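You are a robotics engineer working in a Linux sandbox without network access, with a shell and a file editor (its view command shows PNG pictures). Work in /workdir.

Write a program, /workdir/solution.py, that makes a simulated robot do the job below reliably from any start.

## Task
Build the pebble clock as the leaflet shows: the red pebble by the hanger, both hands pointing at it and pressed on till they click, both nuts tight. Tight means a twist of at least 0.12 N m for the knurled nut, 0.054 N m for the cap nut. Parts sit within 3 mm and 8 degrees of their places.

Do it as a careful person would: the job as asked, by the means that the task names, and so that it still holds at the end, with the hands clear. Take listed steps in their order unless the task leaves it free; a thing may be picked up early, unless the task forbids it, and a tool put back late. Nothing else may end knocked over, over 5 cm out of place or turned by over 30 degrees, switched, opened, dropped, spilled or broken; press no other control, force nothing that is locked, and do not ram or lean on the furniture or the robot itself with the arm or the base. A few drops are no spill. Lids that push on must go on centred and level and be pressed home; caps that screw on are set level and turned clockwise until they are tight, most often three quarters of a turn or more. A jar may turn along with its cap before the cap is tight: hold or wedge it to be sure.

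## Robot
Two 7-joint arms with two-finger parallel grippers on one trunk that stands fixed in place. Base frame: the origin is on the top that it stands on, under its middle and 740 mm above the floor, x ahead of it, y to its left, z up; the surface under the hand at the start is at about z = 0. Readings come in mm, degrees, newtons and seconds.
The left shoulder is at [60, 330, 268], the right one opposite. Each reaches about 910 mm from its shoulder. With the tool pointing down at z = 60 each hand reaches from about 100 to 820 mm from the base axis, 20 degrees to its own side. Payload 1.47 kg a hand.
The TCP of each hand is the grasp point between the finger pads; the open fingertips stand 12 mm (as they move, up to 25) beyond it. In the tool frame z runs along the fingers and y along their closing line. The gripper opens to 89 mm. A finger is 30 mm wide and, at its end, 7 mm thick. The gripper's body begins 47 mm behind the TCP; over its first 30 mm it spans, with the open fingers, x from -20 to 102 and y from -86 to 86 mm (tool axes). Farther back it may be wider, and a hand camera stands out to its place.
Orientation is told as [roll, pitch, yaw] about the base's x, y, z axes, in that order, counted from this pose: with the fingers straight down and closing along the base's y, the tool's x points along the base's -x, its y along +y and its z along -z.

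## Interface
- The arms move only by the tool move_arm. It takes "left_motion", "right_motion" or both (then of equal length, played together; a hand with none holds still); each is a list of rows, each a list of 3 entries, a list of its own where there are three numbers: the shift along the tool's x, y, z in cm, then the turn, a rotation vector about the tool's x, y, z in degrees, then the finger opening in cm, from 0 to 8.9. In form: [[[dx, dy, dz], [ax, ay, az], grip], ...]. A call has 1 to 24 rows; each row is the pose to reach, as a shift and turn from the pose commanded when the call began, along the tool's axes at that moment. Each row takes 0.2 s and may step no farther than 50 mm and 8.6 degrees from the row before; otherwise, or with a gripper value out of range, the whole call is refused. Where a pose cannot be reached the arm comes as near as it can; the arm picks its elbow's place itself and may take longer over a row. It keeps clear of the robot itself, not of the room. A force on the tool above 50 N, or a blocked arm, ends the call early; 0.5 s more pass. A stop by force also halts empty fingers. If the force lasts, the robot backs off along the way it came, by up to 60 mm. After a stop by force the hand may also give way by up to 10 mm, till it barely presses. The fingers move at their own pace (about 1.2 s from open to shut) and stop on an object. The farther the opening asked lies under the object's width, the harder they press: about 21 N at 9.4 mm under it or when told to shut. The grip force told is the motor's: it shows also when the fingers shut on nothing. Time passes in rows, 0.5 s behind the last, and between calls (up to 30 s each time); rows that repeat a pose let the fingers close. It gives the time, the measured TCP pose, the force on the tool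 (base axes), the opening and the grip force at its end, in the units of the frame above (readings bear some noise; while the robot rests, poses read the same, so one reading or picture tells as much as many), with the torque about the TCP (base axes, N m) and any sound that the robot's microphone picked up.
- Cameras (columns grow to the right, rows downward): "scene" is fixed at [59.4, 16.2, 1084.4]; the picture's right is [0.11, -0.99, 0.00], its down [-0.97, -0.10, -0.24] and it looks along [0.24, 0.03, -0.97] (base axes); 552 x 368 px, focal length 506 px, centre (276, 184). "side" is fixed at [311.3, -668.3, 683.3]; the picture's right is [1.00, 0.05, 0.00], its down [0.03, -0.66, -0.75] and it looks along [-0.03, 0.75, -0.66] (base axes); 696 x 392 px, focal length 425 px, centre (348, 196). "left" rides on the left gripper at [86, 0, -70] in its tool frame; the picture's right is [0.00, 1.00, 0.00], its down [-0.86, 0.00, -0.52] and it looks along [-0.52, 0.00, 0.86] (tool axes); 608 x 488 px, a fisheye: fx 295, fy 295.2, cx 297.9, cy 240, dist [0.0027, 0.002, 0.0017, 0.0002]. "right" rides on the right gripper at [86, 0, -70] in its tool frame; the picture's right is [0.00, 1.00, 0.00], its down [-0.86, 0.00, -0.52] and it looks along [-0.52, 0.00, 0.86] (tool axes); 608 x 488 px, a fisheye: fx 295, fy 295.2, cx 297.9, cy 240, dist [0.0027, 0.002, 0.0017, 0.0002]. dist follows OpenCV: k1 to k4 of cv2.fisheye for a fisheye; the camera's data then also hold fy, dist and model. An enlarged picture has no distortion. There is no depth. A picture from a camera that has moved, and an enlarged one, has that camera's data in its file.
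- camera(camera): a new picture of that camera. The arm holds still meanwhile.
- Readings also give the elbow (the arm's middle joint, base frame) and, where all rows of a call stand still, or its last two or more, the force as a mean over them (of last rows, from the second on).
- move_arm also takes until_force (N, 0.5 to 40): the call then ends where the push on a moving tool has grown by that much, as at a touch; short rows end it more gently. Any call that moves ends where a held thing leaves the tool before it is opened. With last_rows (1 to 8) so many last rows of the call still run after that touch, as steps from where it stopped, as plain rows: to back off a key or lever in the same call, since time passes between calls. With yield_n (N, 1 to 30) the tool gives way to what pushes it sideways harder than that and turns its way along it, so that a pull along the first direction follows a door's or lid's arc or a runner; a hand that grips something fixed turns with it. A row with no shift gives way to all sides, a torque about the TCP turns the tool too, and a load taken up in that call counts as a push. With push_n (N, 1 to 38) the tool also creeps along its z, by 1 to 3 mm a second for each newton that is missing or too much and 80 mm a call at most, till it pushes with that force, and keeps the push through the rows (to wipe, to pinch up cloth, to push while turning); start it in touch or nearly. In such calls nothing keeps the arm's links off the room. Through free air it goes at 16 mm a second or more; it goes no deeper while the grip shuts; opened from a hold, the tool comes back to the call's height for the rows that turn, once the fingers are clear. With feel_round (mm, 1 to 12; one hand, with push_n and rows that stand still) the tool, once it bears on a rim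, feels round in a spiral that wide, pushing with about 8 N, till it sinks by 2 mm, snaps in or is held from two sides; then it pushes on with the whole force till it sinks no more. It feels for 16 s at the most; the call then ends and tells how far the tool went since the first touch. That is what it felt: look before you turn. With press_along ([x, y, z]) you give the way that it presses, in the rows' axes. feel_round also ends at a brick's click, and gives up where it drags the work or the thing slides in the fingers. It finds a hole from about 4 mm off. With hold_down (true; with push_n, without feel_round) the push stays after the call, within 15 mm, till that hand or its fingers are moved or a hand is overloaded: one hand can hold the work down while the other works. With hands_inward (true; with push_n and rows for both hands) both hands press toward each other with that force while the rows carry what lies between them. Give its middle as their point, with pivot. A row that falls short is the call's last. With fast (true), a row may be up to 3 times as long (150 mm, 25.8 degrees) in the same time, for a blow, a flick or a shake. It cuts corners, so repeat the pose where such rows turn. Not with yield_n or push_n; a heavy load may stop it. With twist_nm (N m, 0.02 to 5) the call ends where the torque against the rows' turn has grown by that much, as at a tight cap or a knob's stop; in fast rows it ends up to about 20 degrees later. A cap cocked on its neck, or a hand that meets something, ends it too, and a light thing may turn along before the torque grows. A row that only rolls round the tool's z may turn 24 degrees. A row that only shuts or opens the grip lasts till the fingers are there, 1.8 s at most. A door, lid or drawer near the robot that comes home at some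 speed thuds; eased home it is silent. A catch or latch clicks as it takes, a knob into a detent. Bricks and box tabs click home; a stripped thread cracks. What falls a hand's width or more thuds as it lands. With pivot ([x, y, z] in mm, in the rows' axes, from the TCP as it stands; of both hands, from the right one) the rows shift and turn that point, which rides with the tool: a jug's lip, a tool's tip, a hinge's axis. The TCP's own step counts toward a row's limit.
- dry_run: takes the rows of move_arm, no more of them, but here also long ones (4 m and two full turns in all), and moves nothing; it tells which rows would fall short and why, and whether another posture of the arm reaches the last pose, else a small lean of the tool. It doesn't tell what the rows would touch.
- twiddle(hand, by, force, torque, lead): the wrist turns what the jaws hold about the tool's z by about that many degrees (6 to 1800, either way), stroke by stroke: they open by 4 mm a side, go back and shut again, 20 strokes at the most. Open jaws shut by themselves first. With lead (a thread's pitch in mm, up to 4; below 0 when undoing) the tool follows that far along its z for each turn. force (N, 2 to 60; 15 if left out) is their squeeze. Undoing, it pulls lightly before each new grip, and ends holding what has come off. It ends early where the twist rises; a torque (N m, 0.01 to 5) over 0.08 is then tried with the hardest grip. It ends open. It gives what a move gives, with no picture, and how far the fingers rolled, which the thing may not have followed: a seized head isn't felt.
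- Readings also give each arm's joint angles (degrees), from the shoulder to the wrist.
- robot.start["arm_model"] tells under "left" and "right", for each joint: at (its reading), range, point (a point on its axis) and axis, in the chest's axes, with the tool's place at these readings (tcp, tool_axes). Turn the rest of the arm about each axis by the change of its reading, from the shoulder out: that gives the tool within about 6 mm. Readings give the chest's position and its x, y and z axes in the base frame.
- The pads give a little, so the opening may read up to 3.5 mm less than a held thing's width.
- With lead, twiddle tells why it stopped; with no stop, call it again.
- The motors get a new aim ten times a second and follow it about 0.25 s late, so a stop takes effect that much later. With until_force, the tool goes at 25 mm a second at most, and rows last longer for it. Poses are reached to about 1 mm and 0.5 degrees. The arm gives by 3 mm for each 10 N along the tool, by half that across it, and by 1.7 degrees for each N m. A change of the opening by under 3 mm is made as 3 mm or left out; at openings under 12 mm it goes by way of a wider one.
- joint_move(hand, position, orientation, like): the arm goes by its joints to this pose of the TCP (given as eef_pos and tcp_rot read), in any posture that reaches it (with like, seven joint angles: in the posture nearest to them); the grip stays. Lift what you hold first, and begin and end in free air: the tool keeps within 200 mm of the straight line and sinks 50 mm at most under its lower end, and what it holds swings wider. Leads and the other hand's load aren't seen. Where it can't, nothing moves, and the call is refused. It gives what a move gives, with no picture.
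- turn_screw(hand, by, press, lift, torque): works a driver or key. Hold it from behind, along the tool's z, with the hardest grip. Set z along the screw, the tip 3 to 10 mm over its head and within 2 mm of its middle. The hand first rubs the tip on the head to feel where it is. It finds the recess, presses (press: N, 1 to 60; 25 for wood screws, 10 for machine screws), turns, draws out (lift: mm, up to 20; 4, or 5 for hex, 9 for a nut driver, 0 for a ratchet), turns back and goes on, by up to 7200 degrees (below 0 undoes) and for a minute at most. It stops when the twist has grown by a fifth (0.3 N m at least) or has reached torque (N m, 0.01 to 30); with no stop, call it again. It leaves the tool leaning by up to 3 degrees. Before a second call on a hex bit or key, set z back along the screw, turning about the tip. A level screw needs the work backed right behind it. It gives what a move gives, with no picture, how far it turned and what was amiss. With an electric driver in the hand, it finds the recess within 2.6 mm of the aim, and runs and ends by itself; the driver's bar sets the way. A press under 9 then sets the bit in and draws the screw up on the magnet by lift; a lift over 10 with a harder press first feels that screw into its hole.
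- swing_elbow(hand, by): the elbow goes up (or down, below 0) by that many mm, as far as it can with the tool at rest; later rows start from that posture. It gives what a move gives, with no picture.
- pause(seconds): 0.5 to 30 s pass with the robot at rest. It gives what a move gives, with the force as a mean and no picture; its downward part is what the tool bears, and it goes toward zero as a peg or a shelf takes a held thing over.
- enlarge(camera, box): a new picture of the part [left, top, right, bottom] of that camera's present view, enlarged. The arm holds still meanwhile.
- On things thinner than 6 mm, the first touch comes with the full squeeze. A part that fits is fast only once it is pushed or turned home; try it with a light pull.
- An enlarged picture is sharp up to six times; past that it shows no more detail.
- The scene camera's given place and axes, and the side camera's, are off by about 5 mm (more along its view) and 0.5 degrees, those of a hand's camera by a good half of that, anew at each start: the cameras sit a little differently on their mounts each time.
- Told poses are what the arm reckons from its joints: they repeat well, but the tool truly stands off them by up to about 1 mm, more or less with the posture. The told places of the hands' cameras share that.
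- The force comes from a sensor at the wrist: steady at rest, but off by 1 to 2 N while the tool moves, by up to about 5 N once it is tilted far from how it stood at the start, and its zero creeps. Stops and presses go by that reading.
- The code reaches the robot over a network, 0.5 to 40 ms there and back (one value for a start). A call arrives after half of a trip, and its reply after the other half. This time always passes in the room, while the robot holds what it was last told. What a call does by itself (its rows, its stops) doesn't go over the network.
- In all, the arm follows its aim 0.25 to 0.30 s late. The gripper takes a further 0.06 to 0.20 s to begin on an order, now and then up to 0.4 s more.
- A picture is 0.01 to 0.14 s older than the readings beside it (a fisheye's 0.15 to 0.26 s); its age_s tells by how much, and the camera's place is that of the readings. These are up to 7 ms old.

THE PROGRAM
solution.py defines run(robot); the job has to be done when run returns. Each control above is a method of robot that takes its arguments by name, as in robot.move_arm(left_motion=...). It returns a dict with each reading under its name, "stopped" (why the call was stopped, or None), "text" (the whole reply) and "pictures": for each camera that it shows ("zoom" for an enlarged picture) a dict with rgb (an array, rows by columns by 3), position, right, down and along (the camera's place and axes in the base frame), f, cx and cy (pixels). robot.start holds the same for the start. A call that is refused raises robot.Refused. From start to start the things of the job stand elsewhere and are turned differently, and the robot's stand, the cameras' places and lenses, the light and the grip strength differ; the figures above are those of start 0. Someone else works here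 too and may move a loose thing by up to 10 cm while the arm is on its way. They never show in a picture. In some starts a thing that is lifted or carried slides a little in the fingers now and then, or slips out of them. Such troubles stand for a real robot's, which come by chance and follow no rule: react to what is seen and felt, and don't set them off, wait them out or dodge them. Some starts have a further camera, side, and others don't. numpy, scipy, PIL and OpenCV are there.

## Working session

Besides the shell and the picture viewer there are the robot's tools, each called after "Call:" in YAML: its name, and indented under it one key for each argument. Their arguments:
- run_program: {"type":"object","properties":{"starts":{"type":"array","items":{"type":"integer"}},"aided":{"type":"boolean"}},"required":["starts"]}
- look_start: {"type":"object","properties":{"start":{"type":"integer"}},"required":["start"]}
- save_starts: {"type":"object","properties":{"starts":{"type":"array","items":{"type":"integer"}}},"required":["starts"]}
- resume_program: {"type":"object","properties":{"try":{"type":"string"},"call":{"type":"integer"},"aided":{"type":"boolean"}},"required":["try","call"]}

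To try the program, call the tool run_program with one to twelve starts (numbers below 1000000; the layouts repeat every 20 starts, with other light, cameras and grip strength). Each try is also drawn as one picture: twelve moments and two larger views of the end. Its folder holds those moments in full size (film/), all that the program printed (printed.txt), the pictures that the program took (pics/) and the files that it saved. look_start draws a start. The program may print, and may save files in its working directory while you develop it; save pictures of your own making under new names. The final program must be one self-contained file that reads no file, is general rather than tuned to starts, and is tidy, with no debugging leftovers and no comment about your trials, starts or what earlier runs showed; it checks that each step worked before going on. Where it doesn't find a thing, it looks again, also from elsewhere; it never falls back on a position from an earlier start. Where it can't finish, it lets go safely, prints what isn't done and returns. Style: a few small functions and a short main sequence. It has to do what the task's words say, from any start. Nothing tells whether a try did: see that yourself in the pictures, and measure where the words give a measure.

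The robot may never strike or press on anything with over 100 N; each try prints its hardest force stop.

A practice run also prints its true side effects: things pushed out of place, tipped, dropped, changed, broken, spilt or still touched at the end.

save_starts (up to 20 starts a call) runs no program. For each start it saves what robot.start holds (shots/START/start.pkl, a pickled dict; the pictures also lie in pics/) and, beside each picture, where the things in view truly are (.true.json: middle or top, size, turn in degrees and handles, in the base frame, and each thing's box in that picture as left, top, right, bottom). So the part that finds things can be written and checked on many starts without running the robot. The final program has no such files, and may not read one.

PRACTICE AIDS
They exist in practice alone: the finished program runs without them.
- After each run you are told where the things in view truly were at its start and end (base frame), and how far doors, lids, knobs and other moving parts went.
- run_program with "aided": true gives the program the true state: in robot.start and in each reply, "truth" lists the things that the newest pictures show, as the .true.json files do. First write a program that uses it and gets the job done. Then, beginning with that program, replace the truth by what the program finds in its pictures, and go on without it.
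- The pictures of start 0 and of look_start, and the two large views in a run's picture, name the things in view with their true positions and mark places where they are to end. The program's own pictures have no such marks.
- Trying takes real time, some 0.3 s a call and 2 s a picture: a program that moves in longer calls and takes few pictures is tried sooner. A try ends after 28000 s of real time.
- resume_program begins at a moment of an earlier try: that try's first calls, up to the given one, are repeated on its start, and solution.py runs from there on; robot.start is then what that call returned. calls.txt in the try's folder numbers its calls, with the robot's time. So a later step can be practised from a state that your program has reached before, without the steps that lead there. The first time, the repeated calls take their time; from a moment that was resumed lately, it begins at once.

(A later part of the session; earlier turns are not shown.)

```bash
cd /workdir && cat src/g_job.py
```

```text
# ---------------------------------------------------------------- looking round

STATIONS = ((170, 125), (430, 125), (430, 375), (250, 400))    # mirrored for the right arm

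# The tool's turn and lean, and the dial's middle in the tool frame.
CALIBRATION = ((125, 0, 60, -70, 190), (105, 25, -60, 70, 110), (65, -20, 50, 80, 120), (30, 0, -65, -80, 100),
               (0, 20, 60, 0, 200), (-30, -20, -60, 60, 180), (-65, 25, 40, -80, 110), (-105, 0, 65, 80, 110),
               (-125, -15, -60, -60, 170))


class Scout:
    """Moves the hand cameras about and keeps the table's model up to date."""

    def __init__(self, robot):
        readings = dict(robot.start)
        self.arms = left, right = [Arm(robot, readings, name) for name in ('left', 'right')]
        left.other, right.other = right, left
        self.table, self.calibrated = Table(), False
        self.doubt, self.random = 0, np.random.default_rng(0)

    def noise(self):
        """A random cost, so that what has failed is tried in another way."""
        return self.doubt * self.random.random()

    def offering(self, arm):
        """The solids of the other hand, if that holds a pebble out to this one."""
        return arm.other.solids() if arm.other.holds() and arm.other.plan.grasp.piece == PEG else []

    def space(self, arm):
        return Space(self.table.heights(more=self.offering(arm)))

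    def park(self, arm):
        if not arm.parked:
            arm.travel(np.array([260, 560 * arm.side, 300.]), tool(-135 + 45 * arm.side), self.space(arm))
            arm.parked = True

    def go(self, arm, p, R, load=()):
        if not self.offering(arm):
            self.park(arm.other)
        arm.travel(p, R, self.space(arm), load)

    def overlook(self, arm, spot):
        """A wide view straight down on a spot."""
        space, hand = self.space(arm), gripper_points(OPEN, OPEN)
        poses = [(spot + 420 * UP - R @ CAMERA, R) for R in (tool(yaw, 15) for yaw in YAWS)]
        options = [(abs(dist(p[:2], arm.shoulder[:2]) - 420) / 15 + space.crowding(p, R, hand), (p, R)) for p, R in poses]
        pose = cheapest(options, lambda p, R: [(arm.strain(p, R, haste=.04), (p, R))])[1]
        if pose is None:
            return []
        arm.opening = OPEN
        self.go(arm, *pose)
        return [arm.look(spot, 205)]

    def survey(self, shift):
        """Finds the dial, the obstacles and all parts that are not known yet or have moved."""
        table = self.table
        views = [view for arm in self.arms for x, y in STATIONS
                 for view in self.overlook(arm, np.array([x, y * arm.side, 0]) + shift)]
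        dial = find_dial(views)
        if not self.calibrated:
            for arm in self.arms:
                whiten(arm, dial, views)
        table.dial = turn_to_hanger(refine_dial(dial, views) or dial, views)
        table.map(views)
        if not self.calibrated:
            for arm in self.arms[::-1]:
                self.calibrate(arm)
            table.map([view.correct(view.arm.mount, view.arm.bias) for view in views])
            self.calibrated = True
        table.forget_missing(views)
        self.gather(table.strays(views))

    def calibrate(self, arm):
        """Finds how the camera sits on its mount from unlike views of the dial's twelve holes."""
        dial, space, views = self.table.dial, self.space(arm), []
        middle = dial.at(UP * FACE)
        for turn, lean, *offset in CALIBRATION:
            for share in (1, .8, .6, .3, 0):
                R = tool(arm.neutral(middle) + turn * share, lean * share)
                p = middle - R @ np.multiply(offset, [share, share, 1])
                if space.crowding(p - 20 * UP, R, gripper_points(OPEN, OPEN)) + arm.strain(p, R) < 8:
                    self.go(arm, p, R)
                    views.append(arm.look(middle, 95))
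                    break
        spots = [dark_spots(view) for view in views]

        def errors(x):
            holes = Dial(*x[6:]).holes()
            found = [view.correct(x[:6], 0).on(uv, holes[0, 2]) for view, uv in zip(views, spots)]
            return np.array([holes - seen[dist(holes[:, None], seen).argmin(1)] for seen in found])[..., :2]

        fit = least_squares(lambda x: np.r_[errors(x).ravel(), x[:3] * .02], np.r_[np.zeros(6), dial.p[:2], dial.yaw, 0],
                            loss='soft_l1', f_scale=.5)
        if np.median(abs(errors(fit.x))) > .9:
            raise Trouble(f'the {arm.name} camera could not be calibrated')
        arm.mount, arm.bias = fit.x[:6], -UP * fit.x[9]
        self.table.dial = Dial(*fit.x[6:9])

    def gather(self, strays):
        """Takes a close look at each of the strays, nearest first."""
        table, todo = self.table, []
        for colour, p in strays:
            if all(other != colour or dist(p[:2], q[:2]) > 19 for other, q in todo):
                todo.append((colour, p))
        here = self.arms[0].pose()[0]
        while todo:
            colour, p = todo.pop(int(np.argmin([dist(here, q) for _, q in todo])))
            alike = [part for part in table.parts() if COLOURS[part.kind] == colour]
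            if table.lacking(colour) and all(dist((p - part.p) * [1, 1, .5], 0) > 12 for part in alike):
                self.locate(colour, p)
                here = p

    def locate(self, colour, near):
        """Recognises the part near a point from three or more sides and adds it to the loose ones."""
        arm = min(self.arms, key=lambda arm: dist(near, arm.shoulder) + 60 * arm.parked)
        table, space, views, sides = self.table, self.space(arm), [], []
        arm.opening = OPEN
        while len(views) < 5 and (pose := viewpoint(arm, space, near, views, self.noise)):
            self.go(arm, *pose)
            views.append(table.screen(arm.look(near, 50), near, colour))
            sides.append(outline(views[-1], colour, near, 14))
            good = sum(len(side) > 10 for side in sides)
            if len(views) - good > 1 + good:
                break
            if good >= 3:
                middle = thickest(views, colour, near)
                fits = [recognise(kind, views, sides, middle) for kind in SHAPES if COLOURS[kind] == colour]
                part, score, likeness = max(fits, key=lambda fit: fit[1] * fit[2])
                enough = (.5 if part.kind.endswith('nut') else .62) - min(self.doubt, 10) / 250
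                if score > enough and likeness > .15 and part.kind in table.lacking(colour) and part.p[2] > -3:
                    table.loose.append(part)
                    return part
        return None

    def find_again(self, expected):
        """Locates a part that has just been let go."""
        part = self.locate(COLOURS[expected.kind], expected.p)
        if part is None:
            raise Trouble(f'the {expected.kind} is not where it was let go')
        if part.kind == 'knurled nut' and part.R[:, 2] @ expected.R[:, 2] < 0:
            part.R = part.R @ DOWN
        return part

    def inspect(self, arm, part, axes, give, enough=.5, if_hidden=None):
        """The part as one view from here shows it, or None if it is not about where it should be."""
        view = arm.look(part.points().mean(0), 45 if 'hand' in part.kind else 26)
        view.hidden |= view.cover(self.offering(arm)[:5])
        seen, score = follow(part, self.table.screen(view, part.p, COLOURS[part.kind]), stiffness(axes, give))
        if score > enough:
            return seen
        return if_hidden if view.hidden[view.cover(part.pieces())].mean() > .5 else None

    def sight_dial(self, arm):
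        """Brings the dial's pose up to date with one wide view from where the hand is."""
        views = [arm.look(self.table.dial.at(UP * FACE), 160)]
        dial = refine_dial(self.table.dial, views, 16)
        if dial is None:
            raise Trouble('the dial has moved')
        self.table.dial = refine_dial(dial, views, 3) or dial


def whiten(arm, dial, views):
    """Takes the dial's face as that camera's white."""
    face = dial.at(np.vstack([circle(radius, FACE) for radius in (30, 45, 85)]))
    pixels = np.vstack([lookup(view.rgb, view.px(face))[view.shows(face)] for view in views if view.arm is arm])
    if len(pixels) < 8:
        raise Trouble(f'the {arm.name} camera did not see the dial')
    arm.white = np.median(pixels, 0)


def dark_spots(view):
    grey = view.rgb.mean(2)
    spots = grey < .72 * cv2.morphologyEx(grey, cv2.MORPH_CLOSE, disc(41))
    _, _, stats, middles = cv2.connectedComponentsWithStats(spots.astype(np.uint8))
    middles = middles[(stats[:, 4] > 50) & (stats[:, 4] < 900)]
    if len(middles) < 6:
        raise Trouble("the dial's holes are not in view")
    return middles


# ---------------------------------------------------------------- building

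ON_SEAT = (.7, .7, 3, 2, 2, 15)     # how far a part on its seat may be off, along and about the base's axes


class Builder(Scout):
    def advance(self):
        """Brings one part of the current step onto its seat, or nearer to it."""
        table = self.table
        seats = table.open_seats()
        parts = [part for part in table.loose if any(part.kind == seat[0] for seat in seats)]
        if not parts:
            raise Trouble(f'the {seats[0][0]} was not found')
        for part, seat in itertools.product(parts, seats):
            if table.sits_on(part, seat) and abs(table.misaim(part)) < 3.5:
                return self.drive_home(part, seat)
        part = max(parts, key=lambda part: (round(part.tilt() / 20), -MARKS.count(part.kind)))
        seats = [seat for seat in seats if seat[0] == part.kind]
        plan = plan_part(self.arms, table, part, seats, self.noise)
        if plan is None:
            return self.nudge(part)
        self.grasp(plan)
        if plan.seat and table.sits_on(part, plan.seat):
            return self.fasten(plan)
        self.lift(plan)
        if plan.grasp.piece == PEG:
            plan = self.hand_over(plan, seats)
        if plan.seat is None:
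            return self.find_again(self.lay_down(plan, plan.place, plan.R))
        self.insert(plan)
        return self.fasten(plan)

    def grasp(self, plan):
        arm, part, R = plan.arm, plan.part, plan.grasp.R
        arm.plan, arm.opening, arm.clicks = plan, plan.grasp.opening, 0
        self.go(arm, arm.above(plan.pick, R), R)
        self.table.take(part)
        seen = self.inspect(arm, part, np.eye(3), (4, 4, .3, 1, 1, 6), if_hidden=part)
        if seen is None or dist(seen.p, part.p) > 3.5:
            if not self.offering(arm):
                raise Trouble(f'the {part.kind} is no longer where it was')
            seen = part
        p = plan.pick + (seen.p - part.p) * [1, 1, 0]
        arm.align(arm.above(p, R), R)
        arm.approach(p, R, f'the fingers met something beside the {part.kind}')
        plan.held = seen.within(*arm.pose())
        plan.held.p[1] -= np.mean([f(plan.held.pieces()[plan.grasp.piece][:, 1]) for f in (min, max)])
        arm.grip(max(plan.grasp.width - 10, 0))
        if not arm.holds() or abs(arm.gap() - plan.grasp.width) > 3.5:
            raise Trouble(f'the {part.kind} is not in the fingers')

    def lift(self, plan):
        (p, R), arm = plan.arm.pose(), plan.arm
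        p = p + way_out(self.table.dial, plan.part) + UP
        if arm.move((p, R), (arm.above(p, R, plan.held.pieces()), R), until_force=6):
            raise Trouble(f'the {plan.part.kind} is caught')

    def hand_over(self, offer, seats):
        """Holds a pebble out by its peg and takes it from above with the other hand."""
        giver, taker = offer.arm, offer.arm.other
        self.go(giver, offer.place, offer.R, offer.held.pieces())
        p, R = giver.pose()
        plan = plan_part([taker], self.table, offer.held.moved(p, R), seats, self.noise, giver.solids())
        if plan is None:
            raise Trouble(f'the {taker.name} hand cannot take the {offer.part.kind} over')
        self.grasp(plan)
        giver.grip(offer.grasp.opening)
        giver.reach((p - 60 * R[:, 2], R))
        self.park(taker)
        return plan

    def carry(self, plan, p, R):
        load = plan.held.pieces()
        self.go(plan.arm, plan.arm.above(p, R, load), R, load)
        if not plan.arm.holds():
            raise Trouble(f'the {plan.part.kind} slipped out of the fingers')

    def lay_down(self, plan, p, R):
        """Lets the part go with the tool in this pose, and tells how it should lie."""
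        arm, slope = plan.arm, R[:, 1] * R[2, 1]
        self.carry(plan, p, R)
        arm.move((p, R), until_force=3)
        if plan.grasp.faces and slope[2] > .25:     # it leans on the lower finger, which is drawn away
            arm.touch(p - 7 * UP, R, 1.5)
            arm.grip(plan.grasp.width + 5)
            arm.move((arm.pose()[0] - 18 * unit(slope * [1, 1, 0]) + 2 * UP, R), step=6, rest=1)
        self.release(arm, plan.grasp.opening)
        return plan.held.moved(p, R)

    def release(self, arm, opening):
        arm.grip(opening)
        p, R = arm.pose()
        arm.move((arm.above(p, R), R), rest=2)

    def seating(self, plan):
        """Looks at the dial and the held part, and gives the tool's pose with that part on its seat."""
        arm, kind = plan.arm, plan.part.kind
        self.sight_dial(arm)
        p, R = arm.pose()
        part = plan.held.moved(p, R)
        twist, enough = (.3, .7) if 'hand' in kind else (5, .5)     # the pads hold a hub by its flats
        part = self.inspect(arm, part, R, (1.5, .3, .15, .5, 3, twist), enough) or part
        plan.held = part.within(p, R)
        turn = np.eye(3) if kind.endswith('nut') else upright(part.R) @ part.R.T
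        turn = spin(self.table.misaim(part.moved(0, turn))) @ turn
        return self.table.dial.seat(*plan.seat) + turn @ (p - part.p), turn @ R

    def gauge(self, arm, kind, p, R):
        """Touches the shaft's tip with the part's rim; this settles the depth that a picture leaves open."""
        aside = p + UP * FITS[kind].entry + .68 * SHAPES[kind][0][:, 0].max() * R[:, 1]
        arm.align(aside + 4 * UP, R)
        if not arm.touch(aside - 4 * UP, R, 2):
            raise Trouble(f'the {kind} does not meet the shaft')
        sight, higher = R @ (CAMERA - [0, 0, 45]), arm.pose()[0][2] - aside[2]
        arm.move((aside + (higher + 3) * UP, R))
        return sight / sight[2] * higher

    def insert(self, plan):
        """Lowers the part into its hole or onto the shaft, feeling round where it bears on a rim."""
        arm, kind, fit = plan.arm, plan.part.kind, FITS[plan.part.kind]
        self.carry(plan, plan.place, plan.R)
        p, R = self.seating(plan)
        plan.place = p = p if 'pebble' in kind else p + self.gauge(arm, kind, p, R)
        arm.approach(p + UP * (fit.entry + 3), R, f'something lies on the seat of the {kind}')
        arm.align(p + UP * (fit.entry + 3), R)
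        for search in ({}, {'feel_round': 2.5}, {'feel_round': 4}, {'feel_round': 5}, None):
            now, R = arm.pose()
            arm.touch(np.r_[now[:2], min(now[2], p[2] + plan.short)], R)
            if dist(arm.pose()[0][:2], p[:2]) > 7:
                break
            if arm.pose()[0][2] < p[2] + fit.home:
                return
            if search is not None:
                arm.push(8 if search else 4, **search)
        raise Trouble(f'the {kind} does not go on')

    def fasten(self, plan):
        """Screws or presses the held part home and lets go of it."""
        arm, kind = plan.arm, plan.part.kind
        if kind.endswith('nut'):
            arm.push(4)
            return self.tighten(arm, plan.seat, plan.place[2])
        R = upright(plan.held.moved(*arm.pose()).R) if 'pebble' in kind else self.table.dial.R
        if 'pebble' in kind or not arm.clicks and self.aim(plan):
            self.press(arm, (10,) if 'pebble' in kind else (12, 16, 20))
        self.release(arm, plan.grasp.opening)
        return self.check(arm, plan.seat, R, firm='pebble' in kind)

    def aim(self, plan):
        """Turns a hand that is still loose on the shaft to the hanger.

        Tells whether it is well aimed and in the fingers."""
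        arm, table = plan.arm, self.table
        held = plan.held.moved(*arm.pose())
        aimed = Part(held.kind, np.r_[table.dial.p[:2], held.p[2]], table.dial.R)
        arm.swivel(held.p, table.misaim(held))
        for _ in range(3):
            part = self.inspect(arm, aimed, np.eye(3), ON_SEAT, .6) or self.peek(plan, aimed)
            if part is None:
                break
            error = table.misaim(part)
            arm.swivel(held.p, error - np.clip(error / 2, -3, 3))       # a look is unsure by a few degrees
            if abs(error) < 6:
                return True
        return False

    def peek(self, plan, expected):
        """Lets go of a part on the shaft for a clear look at it, and takes it again if it is there."""
        arm, shut, pose = plan.arm, plan.arm.opening, plan.arm.pose()
        self.release(arm, plan.grasp.opening)
        part = self.inspect(arm, expected, np.eye(3), ON_SEAT)
        if part is None or not self.table.sits_on(part, plan.seat):
            return None
        arm.approach(*pose, f'the fingers met something beside the {part.kind}')
        arm.grip(shut)
        return part

    def press(self, arm, forces):
        """Presses down with each of the forces in turn, till something clicks."""
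        for force in forces:
            if not arm.clicks:
                arm.push(force)
        arm.push(1)

    def tighten(self, arm, seat, seated):
        """Turns a nut till it is tight and lets go; seated is the TCP's height with the nut home."""
        kind, (p, R) = seat[0], arm.pose()
        fit, opening = FITS[kind], 2 * SHAPES[kind][0][:, 0].max() + 10
        for _ in range(10):
            reply = arm.call('twiddle', hand=arm.name, by=540, force=18, torque=fit.torque, lead=fit.pitch)
            arm.opening = opening
            if 'rose to the torque' in (reply['stopped'] or ''):
                self.release(arm, opening)
                return self.check(arm, seat, np.eye(3), firm=True)
            arm.align(np.r_[p[:2], seated + fit.pitch], tool(heading(arm.pose()[1][:, 1]) - 90))
        self.release(arm, opening)
        if kind == 'knurled nut':       # its thread takes from one side only
            return self.find_again(Part(kind, self.table.dial.seat(*seat), DOWN))
        raise Trouble(f'the {kind} does not get tight')

    def check(self, arm, seat, R, firm):
        """Looks at a part that should be on its seat, turned like this, and notes if it is home."""
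        table, kind = self.table, seat[0]
        self.sight_dial(arm)
        expected = Part(kind, table.dial.seat(*seat), R)
        part = self.inspect(arm, expected, np.eye(3), ON_SEAT)
        clicked = 'hand' in kind and arm.clicks
        if not (clicked or part and table.is_home(part, seat)):
            part = self.find_again(expected)
        table.take(part)
        if clicked or firm and table.is_home(part, seat):
            table.fit(part or expected, seat)
        else:
            table.loose.append(part)

    def hover(self, p, opening, leans=(0,)):
        """Brings the handier arm over a place for its fingertips, and gives the tool's pose for that place."""
        space, hand, options = Space(self.table.heights()), gripper_points(opening, opening), []
        for arm, yaw, lean in itertools.product(self.arms, YAWS, leans):
            R = tool(yaw, lean)
            tcp = p - R @ [-14 * np.sign(lean), 0, TIP]
            options.append((space.crowding(tcp, R, hand) + abs(lean) + 4 * arm.parked + self.noise(), (arm, tcp, R)))
        choice = cheapest(options, lambda arm, tcp, R: [(arm.strain(tcp, R), (arm, tcp, R))])[1]
        if choice is None:
            raise Trouble('a part is out of reach')
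        arm, tcp, R = choice
        arm.opening, arm.clicks = opening, 0
        self.go(arm, arm.above(tcp, R), R)
        return choice

    def drive_home(self, part, seat):
        """Presses or screws home a part that sits on its seat already."""
        kind, fit, nut = part.kind, FITS[part.kind], part.kind.endswith('nut')
        _, radius, top = SHAPES[kind][0].max(0)
        opening, tcp = (2 * round(radius + 5), TIP - fit.reach) if nut else (9.5, TIP + top)
        self.table.take(part)
        arm, _, R = self.hover(np.r_[part.p[:2], SHAFT + 2], opening)
        self.sight_dial(arm)
        home = self.table.dial.seat(*seat) + UP * tcp
        arm.align(np.r_[home[:2], part.p[2] + tcp + 4], R)
        if nut:
            arm.touch(np.r_[home[:2], max(part.p[2] + tcp, home[2] + fit.pitch)], R)
            return self.tighten(arm, seat, home[2])
        arm.touch(home - 2 * UP, R)
        if arm.pose()[0][2] > home[2] + fit.home:
            raise Trouble(f'the fingers met something over the {kind}')
        self.press(arm, (12,) if 'pebble' in kind else (14, 20, 27, 34))
        self.release(arm, opening)
        return self.check(arm, seat, part.R, firm=True)

    def nudge(self, part):
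        """Rolls a part that the fingers cannot get round towards more room, under a fingertip."""
        self.table.take(part)
        room = cv2.distanceTransform(np.uint8(self.table.heights() < part.p[2]), cv2.DIST_L2, 5)
        shift = max(circle(15, 0), key=lambda shift: lookup(room, cells(part.p + shift)) + self.noise())
        arm, p, R = self.hover(np.r_[part.p[:2], part.pieces()[0][:, 2].max() + 6], 0, (0, -20, 20, -35))
        arm.reach((p, R))
        arm.touch(p - 9 * UP, R, 1.5)
        arm.move((arm.pose()[0] + 1.5 * shift, R), step=3, push_n=2, press_along=(-UP @ R).tolist())
        self.release(arm, 0)
        self.find_again(part.moved(shift, np.eye(3)))

    def set_down(self, arm):
        """Lowers a held part till it bears on something, lets go and lifts the hand clear."""
        p, R = arm.pose()
        if arm.holds() and not self.offering(arm):
            arm.touch(p * [1, 1, 0], R)
        if p[2] < FLOOR + TIP or arm.holds() or self.offering(arm):
            self.release(arm, arm.gap() + 8 * arm.holds())

    def let_go(self):
        """Frees both hands; a part that can be lifted goes to a free spot."""
        for arm in sorted(self.arms, key=lambda arm: -arm.pose()[0][2]):
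            (p, R), plan = arm.pose(), arm.plan
            if arm.holds() and not self.offering(arm) and not arm.move((arm.above(p, R, plan.held.pieces()), R), until_force=4):
                self.lay_down(plan, *plan_rest(self.table, plan, self.noise))
            else:
                self.set_down(arm)

    def finish(self):
        steps = [functools.partial(step, arm) for step in (self.set_down, self.park) for arm in self.arms]
        for step in (self.let_go, *steps):
            try:
                step()
            except (*SETBACKS, self.arms[0].robot.Refused) as trouble:
                print('While clearing the hands:', trouble)
        undone = self.table.faults()
        print('Not done: ' + ', '.join(undone) if undone else 'The clock is built.')


def run(robot):
    builder, moves = Builder(robot), 0
    for attempt in range(24):
        try:
            builder.let_go()
            builder.survey(spin(100 * attempt)[:, 0] * 45 * (attempt > 0))
            if not builder.table.open_seats() or moves >= 70:
                break
            while builder.table.open_seats() and moves < 70:
                builder.advance()
                moves, builder.doubt = moves + 1, builder.doubt / 2
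        except (*SETBACKS, robot.Refused) as trouble:
            print('Looking again:', trouble)
            builder.doubt += 5
            if builder.doubt > 40:
                break
    builder.finish()
```

```bash
cd /workdir && cat src/a_base.py src/b_kit.py src/d_table.py
```

```text
"""Builds the pebble clock. Lengths are in mm, angles in degrees, all in the base frame."""
import functools
import heapq
import itertools
from types import SimpleNamespace

import cv2
import numpy as np
from scipy.linalg import block_diag
from scipy.ndimage import gaussian_filter1d
from scipy.optimize import least_squares
from scipy.spatial.transform import Rotation

UP = np.array([0., 0., 1.])
DOWN = np.diag([-1., 1., -1.])
CAMERA = np.array([86.5, 0., -70.])     # the hand camera in the tool frame
TIP = 24.8                              # fingertips beyond the TCP at small openings
OPEN = 89.
FLOOR = 72.                             # the hands and their loads travel above this height


class Trouble(Exception):
    """A step did not go as planned; looking again and retrying may help."""


SETBACKS = (Trouble, ValueError, IndexError, cv2.error)     # the others come of pictures that show too little


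# ---------------------------------------------------------------- geometry

def unit(v):
    v = np.asarray(v, float)
    return v / np.maximum(np.linalg.norm(v, axis=-1, keepdims=True), 1e-9)


def dist(a, b):
    return np.linalg.norm(np.subtract(a, b), axis=-1)


def rot(vector):
    return cv2.Rodrigues(np.radians(np.asarray(vector, float)))[0]


def rotvec(R):
    return Rotation.from_matrix(R).as_rotvec(degrees=True)


def spin(angle):
    return rot(UP * angle)


def tool(yaw, lean=0):
    """A tool orientation; a lean above 0 lifts the camera's side."""
    return spin(yaw) @ rot([0, lean, 0]) @ DOWN


def upright(R):
    """The nearest orientation with its z axis straight up."""
    return rot(unit(np.cross(R[:, 2], UP) + [1e-7, 0, 0]) * angle(R[:, 2], UP)) @ R


def heading(v):
    return np.degrees(np.arctan2(v[1], v[0]))


def angle(a, b):
    return np.degrees(np.arccos(np.clip((unit(a) * unit(b)).sum(-1), -1, 1)))


def wrap(a):
    return (a + 180) % 360 - 180


def grid(*axes):
    return np.array(list(itertools.product(*axes)), float)


def circle(radius, z, n=24):
    a = np.arange(n) * 2 * np.pi / n
    return np.c_[radius * np.cos(a), radius * np.sin(a), np.full(n, z)]


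def cheapest(options, *stages, limit=np.inf):
    """Best-first search over (cost, option) pairs; each stage refines an option at added cost."""
    order, heap = itertools.count(), []

    def push(base, stage, pairs):
        for cost, option in pairs:
            if base + cost < limit:
                heapq.heappush(heap, (base + cost, next(order), stage, option))

    push(0, 0, options)
    while heap:
        cost, _, stage, option = heapq.heappop(heap)
        if stage == len(stages):
            return cost, option
        push(cost, stage + 1, stages[stage](*option))
    return np.inf, None

# ---------------------------------------------------------------- the kit

FACE, FRAME, INNER, OUTER, RING = 34., 42., 99., 120., 68.   # the dial's heights and half widths
SHAFT, WALL = 66.5, 285.
FLAT = 22.5     # a hub sits firmly in the fingers at this angle to the blade, and every 45 degrees on

# The stones' radii in tenths of a mm, along a spiral of 160 directions from top to peg.
RED_STONE = """
    100 99 102 103 98 106 103 104 107 100 111 109 101 112 106 114 112 101 118 114 106 116 110
    123 117 100 124 115 118 114 105 130 119 105 123 118 128 117 101 130 116 117 118 110 137 124
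    104 127 118 130 115 102 134 120 117 123 120 138 121 103 123 117 130 116 108 139 128 116 122
    124 134 116 104 124 123 129 120 119 141 125 112 118 124 130 115 111 131 132 128 120 129 134
    120 113 120 131 126 117 121 140 134 126 119 133 124 118 118 129 139 126 116 127 131 127 125
    122 136 120 116 121 135 137 127 117 126 122 121 123 127 135 121 116 120 127 126 123 120 124
    118 116 117 118 118 113 113 113 111 110 108 107 105 104 103 101 100 98 97 96 95 94"""
BLACK_STONE = """
    90 93 91 93 95 91 97 96 95 99 94 102 101 95 104 101 102 104 97 108 107 102 109 104 110 108
    102 109 110 110 111 107 113 110 111 114 111 113 111 113 112 109 115 112 113 120 111 119 114
    112 116 109 121 119 107 120 116 113 119 112 126 119 110 118 109 119 128 111 123 120 116 117
    109 128 128 110 121 111 118 122 115 127 128 117 115 107 128 135 115 123 116 122 115 111 130
    141 121 116 108 127 126 119 124 126 127 112 108 130 143 124 119 114 124 117 114 123 136 129
    113 110 124 131 120 119 124 122 114 113 122 133 124 117 118 119 123 116 118 123 119 116 115
    117 117 114 113 114 112 110 108 107 105 104 103 101 100 98 97 96 95 94"""
GREY_STONE = """
    72 72 75 73 74 76 73 77 74 76 80 75 78 77 76 83 78 80 82 77 83 78 81 89 81 84 81 80 91 82 86
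    90 83 86 79 85 99 87 85 86 86 92 83 88 97 89 85 83 90 104 88 87 90 93 88 85 92 103 90 86 88
    99 100 90 93 96 96 87 91 102 112 89 90 93 106 96 93 102 104 93 91 96 114 114 91 99 101 102
    96 99 115 116 93 98 102 112 109 98 114 112 99 103 105 123 125 96 111 112 106 110 105 126 127
    100 114 109 117 123 105 124 120 105 115 109 128 132 108 122 112 115 120 113 126 126 113 118
    111 122 121 117 118 116 114 113 111 113 112 110 108 107 105 104 103 101 100 98 97 96 95 94"""


def cylinder(radius, low, high):
    return np.vstack([circle(radius, z) for z in (low, (low + high) / 2, high)])


def pebble(radii):
    k = np.arange(160) + .5
    z, a = 1 - k / 80, k * np.pi * (3 - 5 ** .5)
    spiral = np.c_[np.sqrt(1 - z * z)[:, None] * np.c_[np.cos(a), np.sin(a)], z]
    return [spiral * np.array(radii.split(), float)[:, None] / 10, cylinder(3, -14, -9), cylinder(3, -19, -14)]


def clock_hand(length, widest, half):
    xs = np.r_[np.linspace(6, widest, int(widest / 7))[:-1], np.linspace(widest, length, 3)]
    cuts = [grid([x], (-y, y), (-4.5, -2.8)) for x, y in zip(xs, np.interp(xs, (4, widest, length), (2.9, half, 0)))]
    return [cylinder(7.5, -4.5, 4.5)] + [np.vstack(ends) for ends in zip(cuts, cuts[1:])]


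# Each part is a list of convex pieces. The first is gripped; z is up and x along the blade.
SHAPES = {
    'red pebble': pebble(RED_STONE),
    'black pebble': pebble(BLACK_STONE),
    'grey pebble': pebble(GREY_STONE),
    'hour hand': clock_hand(38.3, 23.5, 5.4),
    'minute hand': clock_hand(54.3, 34, 4.1),
    'knurled nut': [cylinder(10.1, -4.3, 4.3)],
    'cap nut': [np.vstack([cylinder(6.9, -4.6, 5), circle(6.2, 6.8), circle(3, 7.8)])],
}
PEG = -1        # the piece by which a lying pebble can be taken
COLOURS = {'red pebble': 'red', 'black pebble': 'dark', 'grey pebble': 'dark', 'hour hand': 'dark',
           'minute hand': 'red', 'knurled nut': 'brass', 'cap nut': 'brass'}

# How parts of a kind go on. seat: height of the part's origin when it is home; entry: how far above
# that it first meets its hole or the shaft; home: how far above that it slides freely; reach: how
# far below the origin the fingers may go; slack: how far above its seat it may be let go.
PEBBLE = SimpleNamespace(seat=43., entry=10., home=6., reach=7.3, slack=5.)
FITS = {
    'knurled nut': SimpleNamespace(seat=38., entry=32.5, home=10., reach=2., slack=0, pitch=1.25, torque=.2),
    'red pebble': PEBBLE, 'black pebble': PEBBLE, 'grey pebble': PEBBLE,
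    'hour hand': SimpleNamespace(seat=47.5, entry=23.5, home=3.5, reach=3.3, slack=0),
    'minute hand': SimpleNamespace(seat=57.3, entry=13.7, home=3.5, reach=3.3, slack=0),
    'cap nut': SimpleNamespace(seat=66.5, entry=4.7, home=6., reach=1.6, slack=0, pitch=.7, torque=.09),
}
MARKS = ['red pebble'] + ['grey pebble' if hour % 3 else 'black pebble' for hour in range(1, 12)]
HOLES = circle(RING, 0, 12) * [1, -1, 1]

# The leaflet's steps, each a list of seats: a kind of part and its place in the dial's frame.
STEPS = [[('knurled nut', 0., 0.)], [(kind, x, y) for kind, (x, y, _) in zip(MARKS, HOLES)],
         [('hour hand', 0., 0.)], [('minute hand', 0., 0.)], [('cap nut', 0., 0.)]]


class Part:
    def __init__(self, kind, p, R):
        self.kind, self.p, self.R = kind, np.array(p, float), R

    def pieces(self):
        return [piece @ self.R.T + self.p for piece in SHAPES[self.kind]]

    def visible(self):
        """Its pieces that have its colour, in its own frame."""
        return SHAPES[self.kind][:1 if 'pebble' in self.kind else None]

    def points(self):
        return np.vstack(self.pieces())

    def tilt(self):
        return angle(self.R[:, 2], UP)

    def moved(self, p, R):
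        """This part as seen from outside a frame at (p, R) in which it is now given."""
        return Part(self.kind, p + R @ self.p, R @ self.R)

    def within(self, p, R):
        return self.moved(-R.T @ p, R.T)


def gripper_boxes(gap):
    """Boxes (x, y and z limits in the tool frame) around the two fingers and the rest of the hand."""
    g = gap / 2
    tip = TIP - max(0, gap - 40) ** 2 / 190
    fingers = [box for s in (-1, 1) for box in (
        ((-15.5, 15.5), (s * g, s * (g + 7)), (tip - 40, tip)),
        ((-9, 9), (s * g, s * (g + 13.5)), (tip - 45, tip - 9)))]
    body = [((-14, 14), (-g - 30, g + 30), (-50, tip - 45)), ((-20, 20), (-g - 50, g + 50), (-75, -38)),
            ((-40, 40), (-52, 52), (-130, -53)), ((38, 103), (-22, 22), (-105, -60)),
            ((-62, -30), (-28, 28), (-125, -78)), ((-50, 50), (-50, 50), (-290, -130))]
    return fingers + body


def surface(box, step):
    points = grid(*(np.linspace(a, b, int(abs(b - a) / step) + 2) for a, b in box))
    return points[(points[..., None] == np.array(box)).any((1, 2))]


@functools.cache
def gripper_points(shut, opened):
    """Points on the fingers as they move between two openings, and on the rest of the hand."""
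    boxes = gripper_boxes(opened)
    fingers = np.vstack([surface(box, 5) for box in boxes[:4] + gripper_boxes(shut)[0:4:2]])
    return fingers, np.vstack([surface(box, 16) for box in boxes[4:]])


# ---------------------------------------------------------------- the table

class Dial:
    """The dial's pose; its x axis points to the hanger."""

    def __init__(self, x, y, yaw, z=0.):
        self.p, self.yaw, self.R = np.array([x, y, z]), yaw, spin(yaw)

    def at(self, points):
        return np.asarray(points, float) @ self.R.T + self.p

    def holes(self):
        return self.at(HOLES + UP * FACE)

    def seat(self, kind, x, y):
        return self.at([x, y, FITS[kind].seat])

    def solids(self):
        """The four sides of the frame, then the hanger."""
        side = grid((INNER, OUTER), (-OUTER, OUTER), (FACE, FRAME))
        hanger = grid((OUTER, 150), (-14, 14), (30, FRAME))
        return [self.at(side @ spin(a).T) for a in (0, 90, 180, 270)] + [self.at(hanger)]

    def body(self):
        return self.at(grid((-OUTER, OUTER), (-OUTER, OUTER), (21, FRAME)))


def find_dial(views):
    """The dial's rough pose up to quarter turns: a light square within a dark frame."""
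    seen = sum(v.flat(~v.hidden, 38) for v in views)
    light = sum(v.flat(np.log(v.rgb[..., 1] + 5) * ~v.hidden, 38) for v in views) / np.maximum(seen, 1e-3)
    light = cv2.resize(np.where(seen > .5, light, np.median(light[seen > .5])), None, fx=.5, fy=.5)
    best = (0,)
    for yaw in range(0, 90, 3):
        square = [fill((181, 181), [(grid((-h, h), (-h, h), [0]) @ spin(yaw).T)[:, 1::-1] / 2 + 90])
                  for h in (84, 96, 103, 116)]
        inner, frame = square[1] & ~square[0], square[3] & ~square[2]
        match = cv2.filter2D(light, -1, inner / inner.sum() - frame / frame.sum())
        best = max(best, (match.max(), *(np.array(np.unravel_index(match.argmax(), match.shape)) * 2 + CORNER), yaw))
    if best[0] < .7:
        raise Trouble('the dial is not in view')
    return Dial(*best[1:])


def refine_dial(dial, views, reach=9):
    """The dial's exact pose from the inner edges of its frame, or None if they are not where they should be."""
    steps, rows, shown = np.arange(-reach, reach, .25), [], np.zeros(2)
    for view, side in itertools.product(views, (0, 90, 180, 270)):
        R = dial.R @ spin(side)
        z = FRAME if (view.p - dial.p) @ R[:, 0] > INNER else FACE
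        along = np.arange(-84, 85, 4.)
        scan = grid(along, INNER + steps, [z])[:, [1, 0, 2]].reshape(len(along), -1, 3) @ R.T + dial.p
        profile = sample(view.rgb[..., 1] / view.arm.white[1], view.px(scan))
        fall = -gaussian_filter1d(profile, 4, order=1)
        rough = steps[(fall / (profile + .05)).argmax(1), None]     # a shadow's edge does not fall as deep
        fall[abs(steps - rough + 1) > 2] = 0
        clear = view.shows(scan).all(1) & ~lookup(view.hidden, view.px(scan)).any(1)
        good = clear & (fall.max(1) > .012)
        shown[side // 90 % 2] += clear.sum()
        rows += [(*R[:2, 0], -np.radians(s), 1, steps[k]) for s, k in zip(along[good], fall.argmax(1)[good])]
    rows = np.array(rows).reshape(-1, 5)
    fit = least_squares(lambda x: np.r_[rows[:, :4] @ x - rows[:, 4], x * [.05, .05, .1, 1]], np.zeros(4),
                        loss='cauchy', f_scale=.4)
    agree = abs(rows[abs(fit.fun[:-4]) < 1, :2] @ dial.R[:2, :2]).sum(0)      # across each of the dial's axes
    if (agree < .3 * shown - 3).any():
        return None
    return Dial(*(dial.p[:2] + fit.x[:2]), dial.yaw + fit.x[2])


def turn_to_hanger(dial, views):
    brass = np.max([v.flat(v.colour('brass'), 38) for v in views], 0)
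    choices = [Dial(*dial.p[:2], dial.yaw + a) for a in (0, 90, 180, 270)]
    shares = [lookup(brass, cells(d.at(circle(9, 0) + [136, 0, 0]))).mean() for d in choices]
    if max(shares) < .4:
        raise Trouble('the hanger is not in view')
    return choices[np.argmax(shares)]


def find_mats(views):
    """The two blue mats with their racks, and the nuts' posts, as lists of solids."""
    seen = sum(v.flat(~v.hidden, 8) for v in views)
    blue = sum(v.flat(v.colour('blue') & ~v.hidden, 8) for v in views) / np.maximum(seen, .5) > .55
    blocks, posts = [], []
    for c in contours(morph(blue, cv2.MORPH_OPEN, 9)):
        (u, v), (a, b), turn = cv2.minAreaRect(c)
        if cv2.contourArea(c) < 18000:
            break
        p, R = np.r_[CORNER + (v, u), 0], spin((45 - turn) % 90 - 45)
        if max(a, b) < 205:
            shapes = [grid((-h, h), (-h, h), (0, z)) for h, z in ((90, 8), (80, 20))]
        else:
            shapes = [grid((-115, 115), (-95, 95), (0, 8)), grid((10, 110), (-55, 55), (0, 20))]
            posts += [(cylinder(r, 8, z) + [-30, y, 0]) @ R.T + p
                      for y, r, z in ((22, 7, 14), (22, 3, 19), (-30, 6, 14), (-30, 3, 19))]
        blocks += [s @ R.T + p for s in shapes]
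    return blocks, posts


def bare_table(view, known):
    """The wood in a view that adjoins the known things, which wood-coloured pictures on the leaflet do not."""
    cores = view.flat(morph(view.colour('wood'), cv2.MORPH_ERODE, 7), 0) > .5
    labels = cv2.connectedComponents(np.uint8(cores | morph(known, cv2.MORPH_DILATE, 15)))[1]
    return morph(cores & np.isin(labels, labels[known]), cv2.MORPH_DILATE, 5)


def find_walls(views, known):
    """Safe heights for unseen places and large unknown things; the one ahead is the leaflet, leaning back."""
    known = fill(SIZE, [cells(s) for s in known])
    walls = ~np.any([known] + [bare_table(view, known) for view in views], 0)
    walls = morph(morph(walls, cv2.MORPH_CLOSE, 9), cv2.MORPH_OPEN, 45)
    back = np.flatnonzero((~walls).sum(1) > 150)[-1] - 10
    labels = cv2.connectedComponents(np.uint8(walls & (np.arange(SIZE[0]) < back - 30)[:, None]))[1]
    leaflet = labels == 1 + np.bincount(labels[:, 450:-450].ravel(), minlength=2)[1:].argmax()
    depth = np.maximum.accumulate(leaflet).cumsum(0)
    others = walls * (45 + cv2.distanceTransform(np.uint8(walls), cv2.DIST_L2, 3))
    heights = np.float32(np.minimum(np.where(depth, 25 + 3.5 * depth, others), WALL))
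    heights[back:] = heights[:, :10] = heights[:, -10:] = 900       # the room's walls
    return heights


def raise_to(heights, solids):
    for solid in sorted(solids, key=lambda s: s[:, 2].max()):
        inside = fill(SIZE, [cells(solid)])
        heights[inside] = np.maximum(heights[inside], solid[:, 2].max())
    return heights


STAND = [grid((-80, 77), (-29, 29), (0, 108)), cylinder(57, 0, 70) - [8, 0, 0], cylinder(35, 0, 900) - [10, 0, 0],
         *(cylinder(r, 0, z) + [60, y, 0] for y in (-330, 330) for r, z in ((66, 20), (58, WALL)))]


class Table:
    """What is known of the things on the table."""

    def __init__(self):
        self.dial, self.blocks, self.posts = None, [], []
        self.wall_heights = np.full(SIZE, WALL, np.float32)
        self.loose, self.fitted = [], {}        # fitted: by seat, in the dial's frame

    def parts(self, but=None):
        fitted = [part.moved(self.dial.p, self.dial.R) for part in self.fitted.values()]
        return [part for part in self.loose if part is not but] + fitted

    def open_seats(self):
        """The free seats of the first step that is not done."""
        return next(filter(None, ([seat for seat in step if seat not in self.fitted] for step in STEPS)), [])

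    def lacking(self, colour):
        """The kinds of this colour of which not all parts are known."""
        wanted, known = [seat[0] for step in STEPS for seat in step], [part.kind for part in self.parts()]
        return [kind for kind in SHAPES if COLOURS[kind] == colour and known.count(kind) < wanted.count(kind)]

    def sits_on(self, part, seat):
        """Whether the part is in its hole or on the shaft, though perhaps not yet home."""
        home = self.dial.seat(*seat)
        return (part.kind == seat[0] and dist(part.p[:2], home[:2]) < 2.5 and part.tilt() < 12
                and -2.5 < part.p[2] - home[2] < FITS[part.kind].home + 1.5)

    def is_home(self, part, seat):
        return self.sits_on(part, seat) and part.p[2] < self.dial.seat(*seat)[2] + 2 and abs(self.misaim(part)) < 8

    def misaim(self, part):
        """By how much a hand has to turn to point to the hanger."""
        return wrap(self.dial.yaw - heading(part.R[:, 0])) if 'hand' in part.kind else 0

    def faults(self):
        """What is missing or wrong."""
        missing = [seat[0] for step in STEPS for seat in step if seat not in self.fitted]
        return missing + [f'the aim of the {part.kind}' for part in self.fitted.values()
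                          if 'hand' in part.kind and abs(heading(part.R[:, 0])) > 8]

    def take(self, part):
        self.loose = [other for other in self.loose if other is not part]

    def fit(self, part, seat):
        self.fitted[seat] = part.within(self.dial.p, self.dial.R)

    def forget_missing(self, views):
        """Drops the parts that these views do not show in their places."""
        self.loose = [part for part in self.loose if shown(part, views, 1) > .7]
        self.fitted = {seat: part for seat, part in self.fitted.items()
                       if 'pebble' not in part.kind or shown(part.moved(self.dial.p, self.dial.R), views, 1) > .7}

    def clutter(self, parts):
        """The solids of these parts and of the other things that can hide one or be mistaken for it."""
        if self.dial is None:
            return []
        shaft = [self.dial.at(cylinder(r, FACE, z)) for r, z in ((4.5, FRAME), (3, SHAFT))]
        return self.dial.solids() + shaft + STAND[:2] + [s for part in parts for s in part.pieces()]

    def ground(self):
        face = [self.dial.at(grid((-INNER, INNER), (-INNER, INNER), [FACE]))] if self.dial else []
        return raise_to(np.zeros(SIZE, np.float32), self.blocks + face)

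    def heights(self, but=None, more=()):
        heights = np.maximum(self.ground(), self.wall_heights)
        return raise_to(heights, self.clutter(self.parts(but)) + self.posts + STAND + list(more))

    def screen(self, view, near, colour):
        """Hides the pixels in which a part of this colour near this point cannot be told from other things."""
        parts = [part for part in self.parts() if COLOURS[part.kind] == colour or part.points()[:, 2].max() > near[2]]
        solids = [s for s in self.clutter(parts) if dist(s[:, :2], near[:2]).min() < 260]
        solids += [s for s in self.posts if dist(s.mean(0)[:2], near[:2]) > 7]
        if near[2] < FACE - 8:
            solids.append(self.dial.body())
        view.hidden = morph(view.cover(solids) | view.hidden, cv2.MORPH_DILATE, 2.4 * view.scale(near))
        return self.mark_pale(view)

    def mark_pale(self, view):
        ground = view.on(np.indices(view.shape[::-1]).T, 0)
        view.dial, view.walls = view.cover([self.dial.body()]), lookup(self.wall_heights, cells(ground)) > 0
        return view

    def map(self, views):
        self.blocks, self.posts = find_mats(views)
        near_stand = grid((-80, 110), (-420, 420), [0])
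        self.wall_heights = find_walls(views, self.blocks + [self.dial.body(), near_stand])
        for view in views:
            self.mark_pale(view)

    def strays(self, views):
        """Colour and rough place of the part-sized blobs that nothing known explains, best seen first."""
        ground, walls = self.ground(), morph(self.wall_heights > 0, cv2.MORPH_ERODE, 11)
        seated = [Part(seat[0], self.dial.seat(*seat), self.dial.R) for seat in self.open_seats()]
        found = [(-np.inf, COLOURS[part.kind], part.p) for part in seated if shown(part, views, 0) > .55]
        holes = [circle(4, 0) + hole for hole in self.dial.holes()]
        for view in views:
            scale = view.f / view.p[2]
            known = morph(view.cover(self.clutter(self.parts()) + holes + STAND) | view.hidden, cv2.MORPH_DILATE, 6 * scale)
            bare = view.colour('wood') | view.colour('blue') | view.cover([self.dial.body()])
            for colour in ('brass', 'red', 'dark'):
                mask = morph(view.colour(colour, strict=True) & ~known, cv2.MORPH_OPEN, 2.5 * scale)
                for c in contours(morph(mask, cv2.MORPH_CLOSE, 3 * scale)):
                    middle, z = c[:, 0].mean(0), FACE + 8
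                    for _ in range(2):
                        z = lookup(ground, cells(view.on(middle, z))) + 9
                    p, rim = view.on(middle, z), contours(morph(fill(view.shape, [c]), cv2.MORPH_DILATE, 10 * scale))[0]
                    area = cv2.contourArea(np.float32(view.on(c[:, 0], z)[:, :2]))
                    free = lookup(bare, rim).mean()
                    if 85 < area < 1700 and free > .7 and 20 < p[0] < 620 and not lookup(walls, cells(p)):
                        found.append((angle(view.p - p, UP) - min(area, 250) / 8 - 60 * free, colour, p))
        return [(colour, p) for _, colour, p in sorted(found, key=lambda f: f[0])]
```

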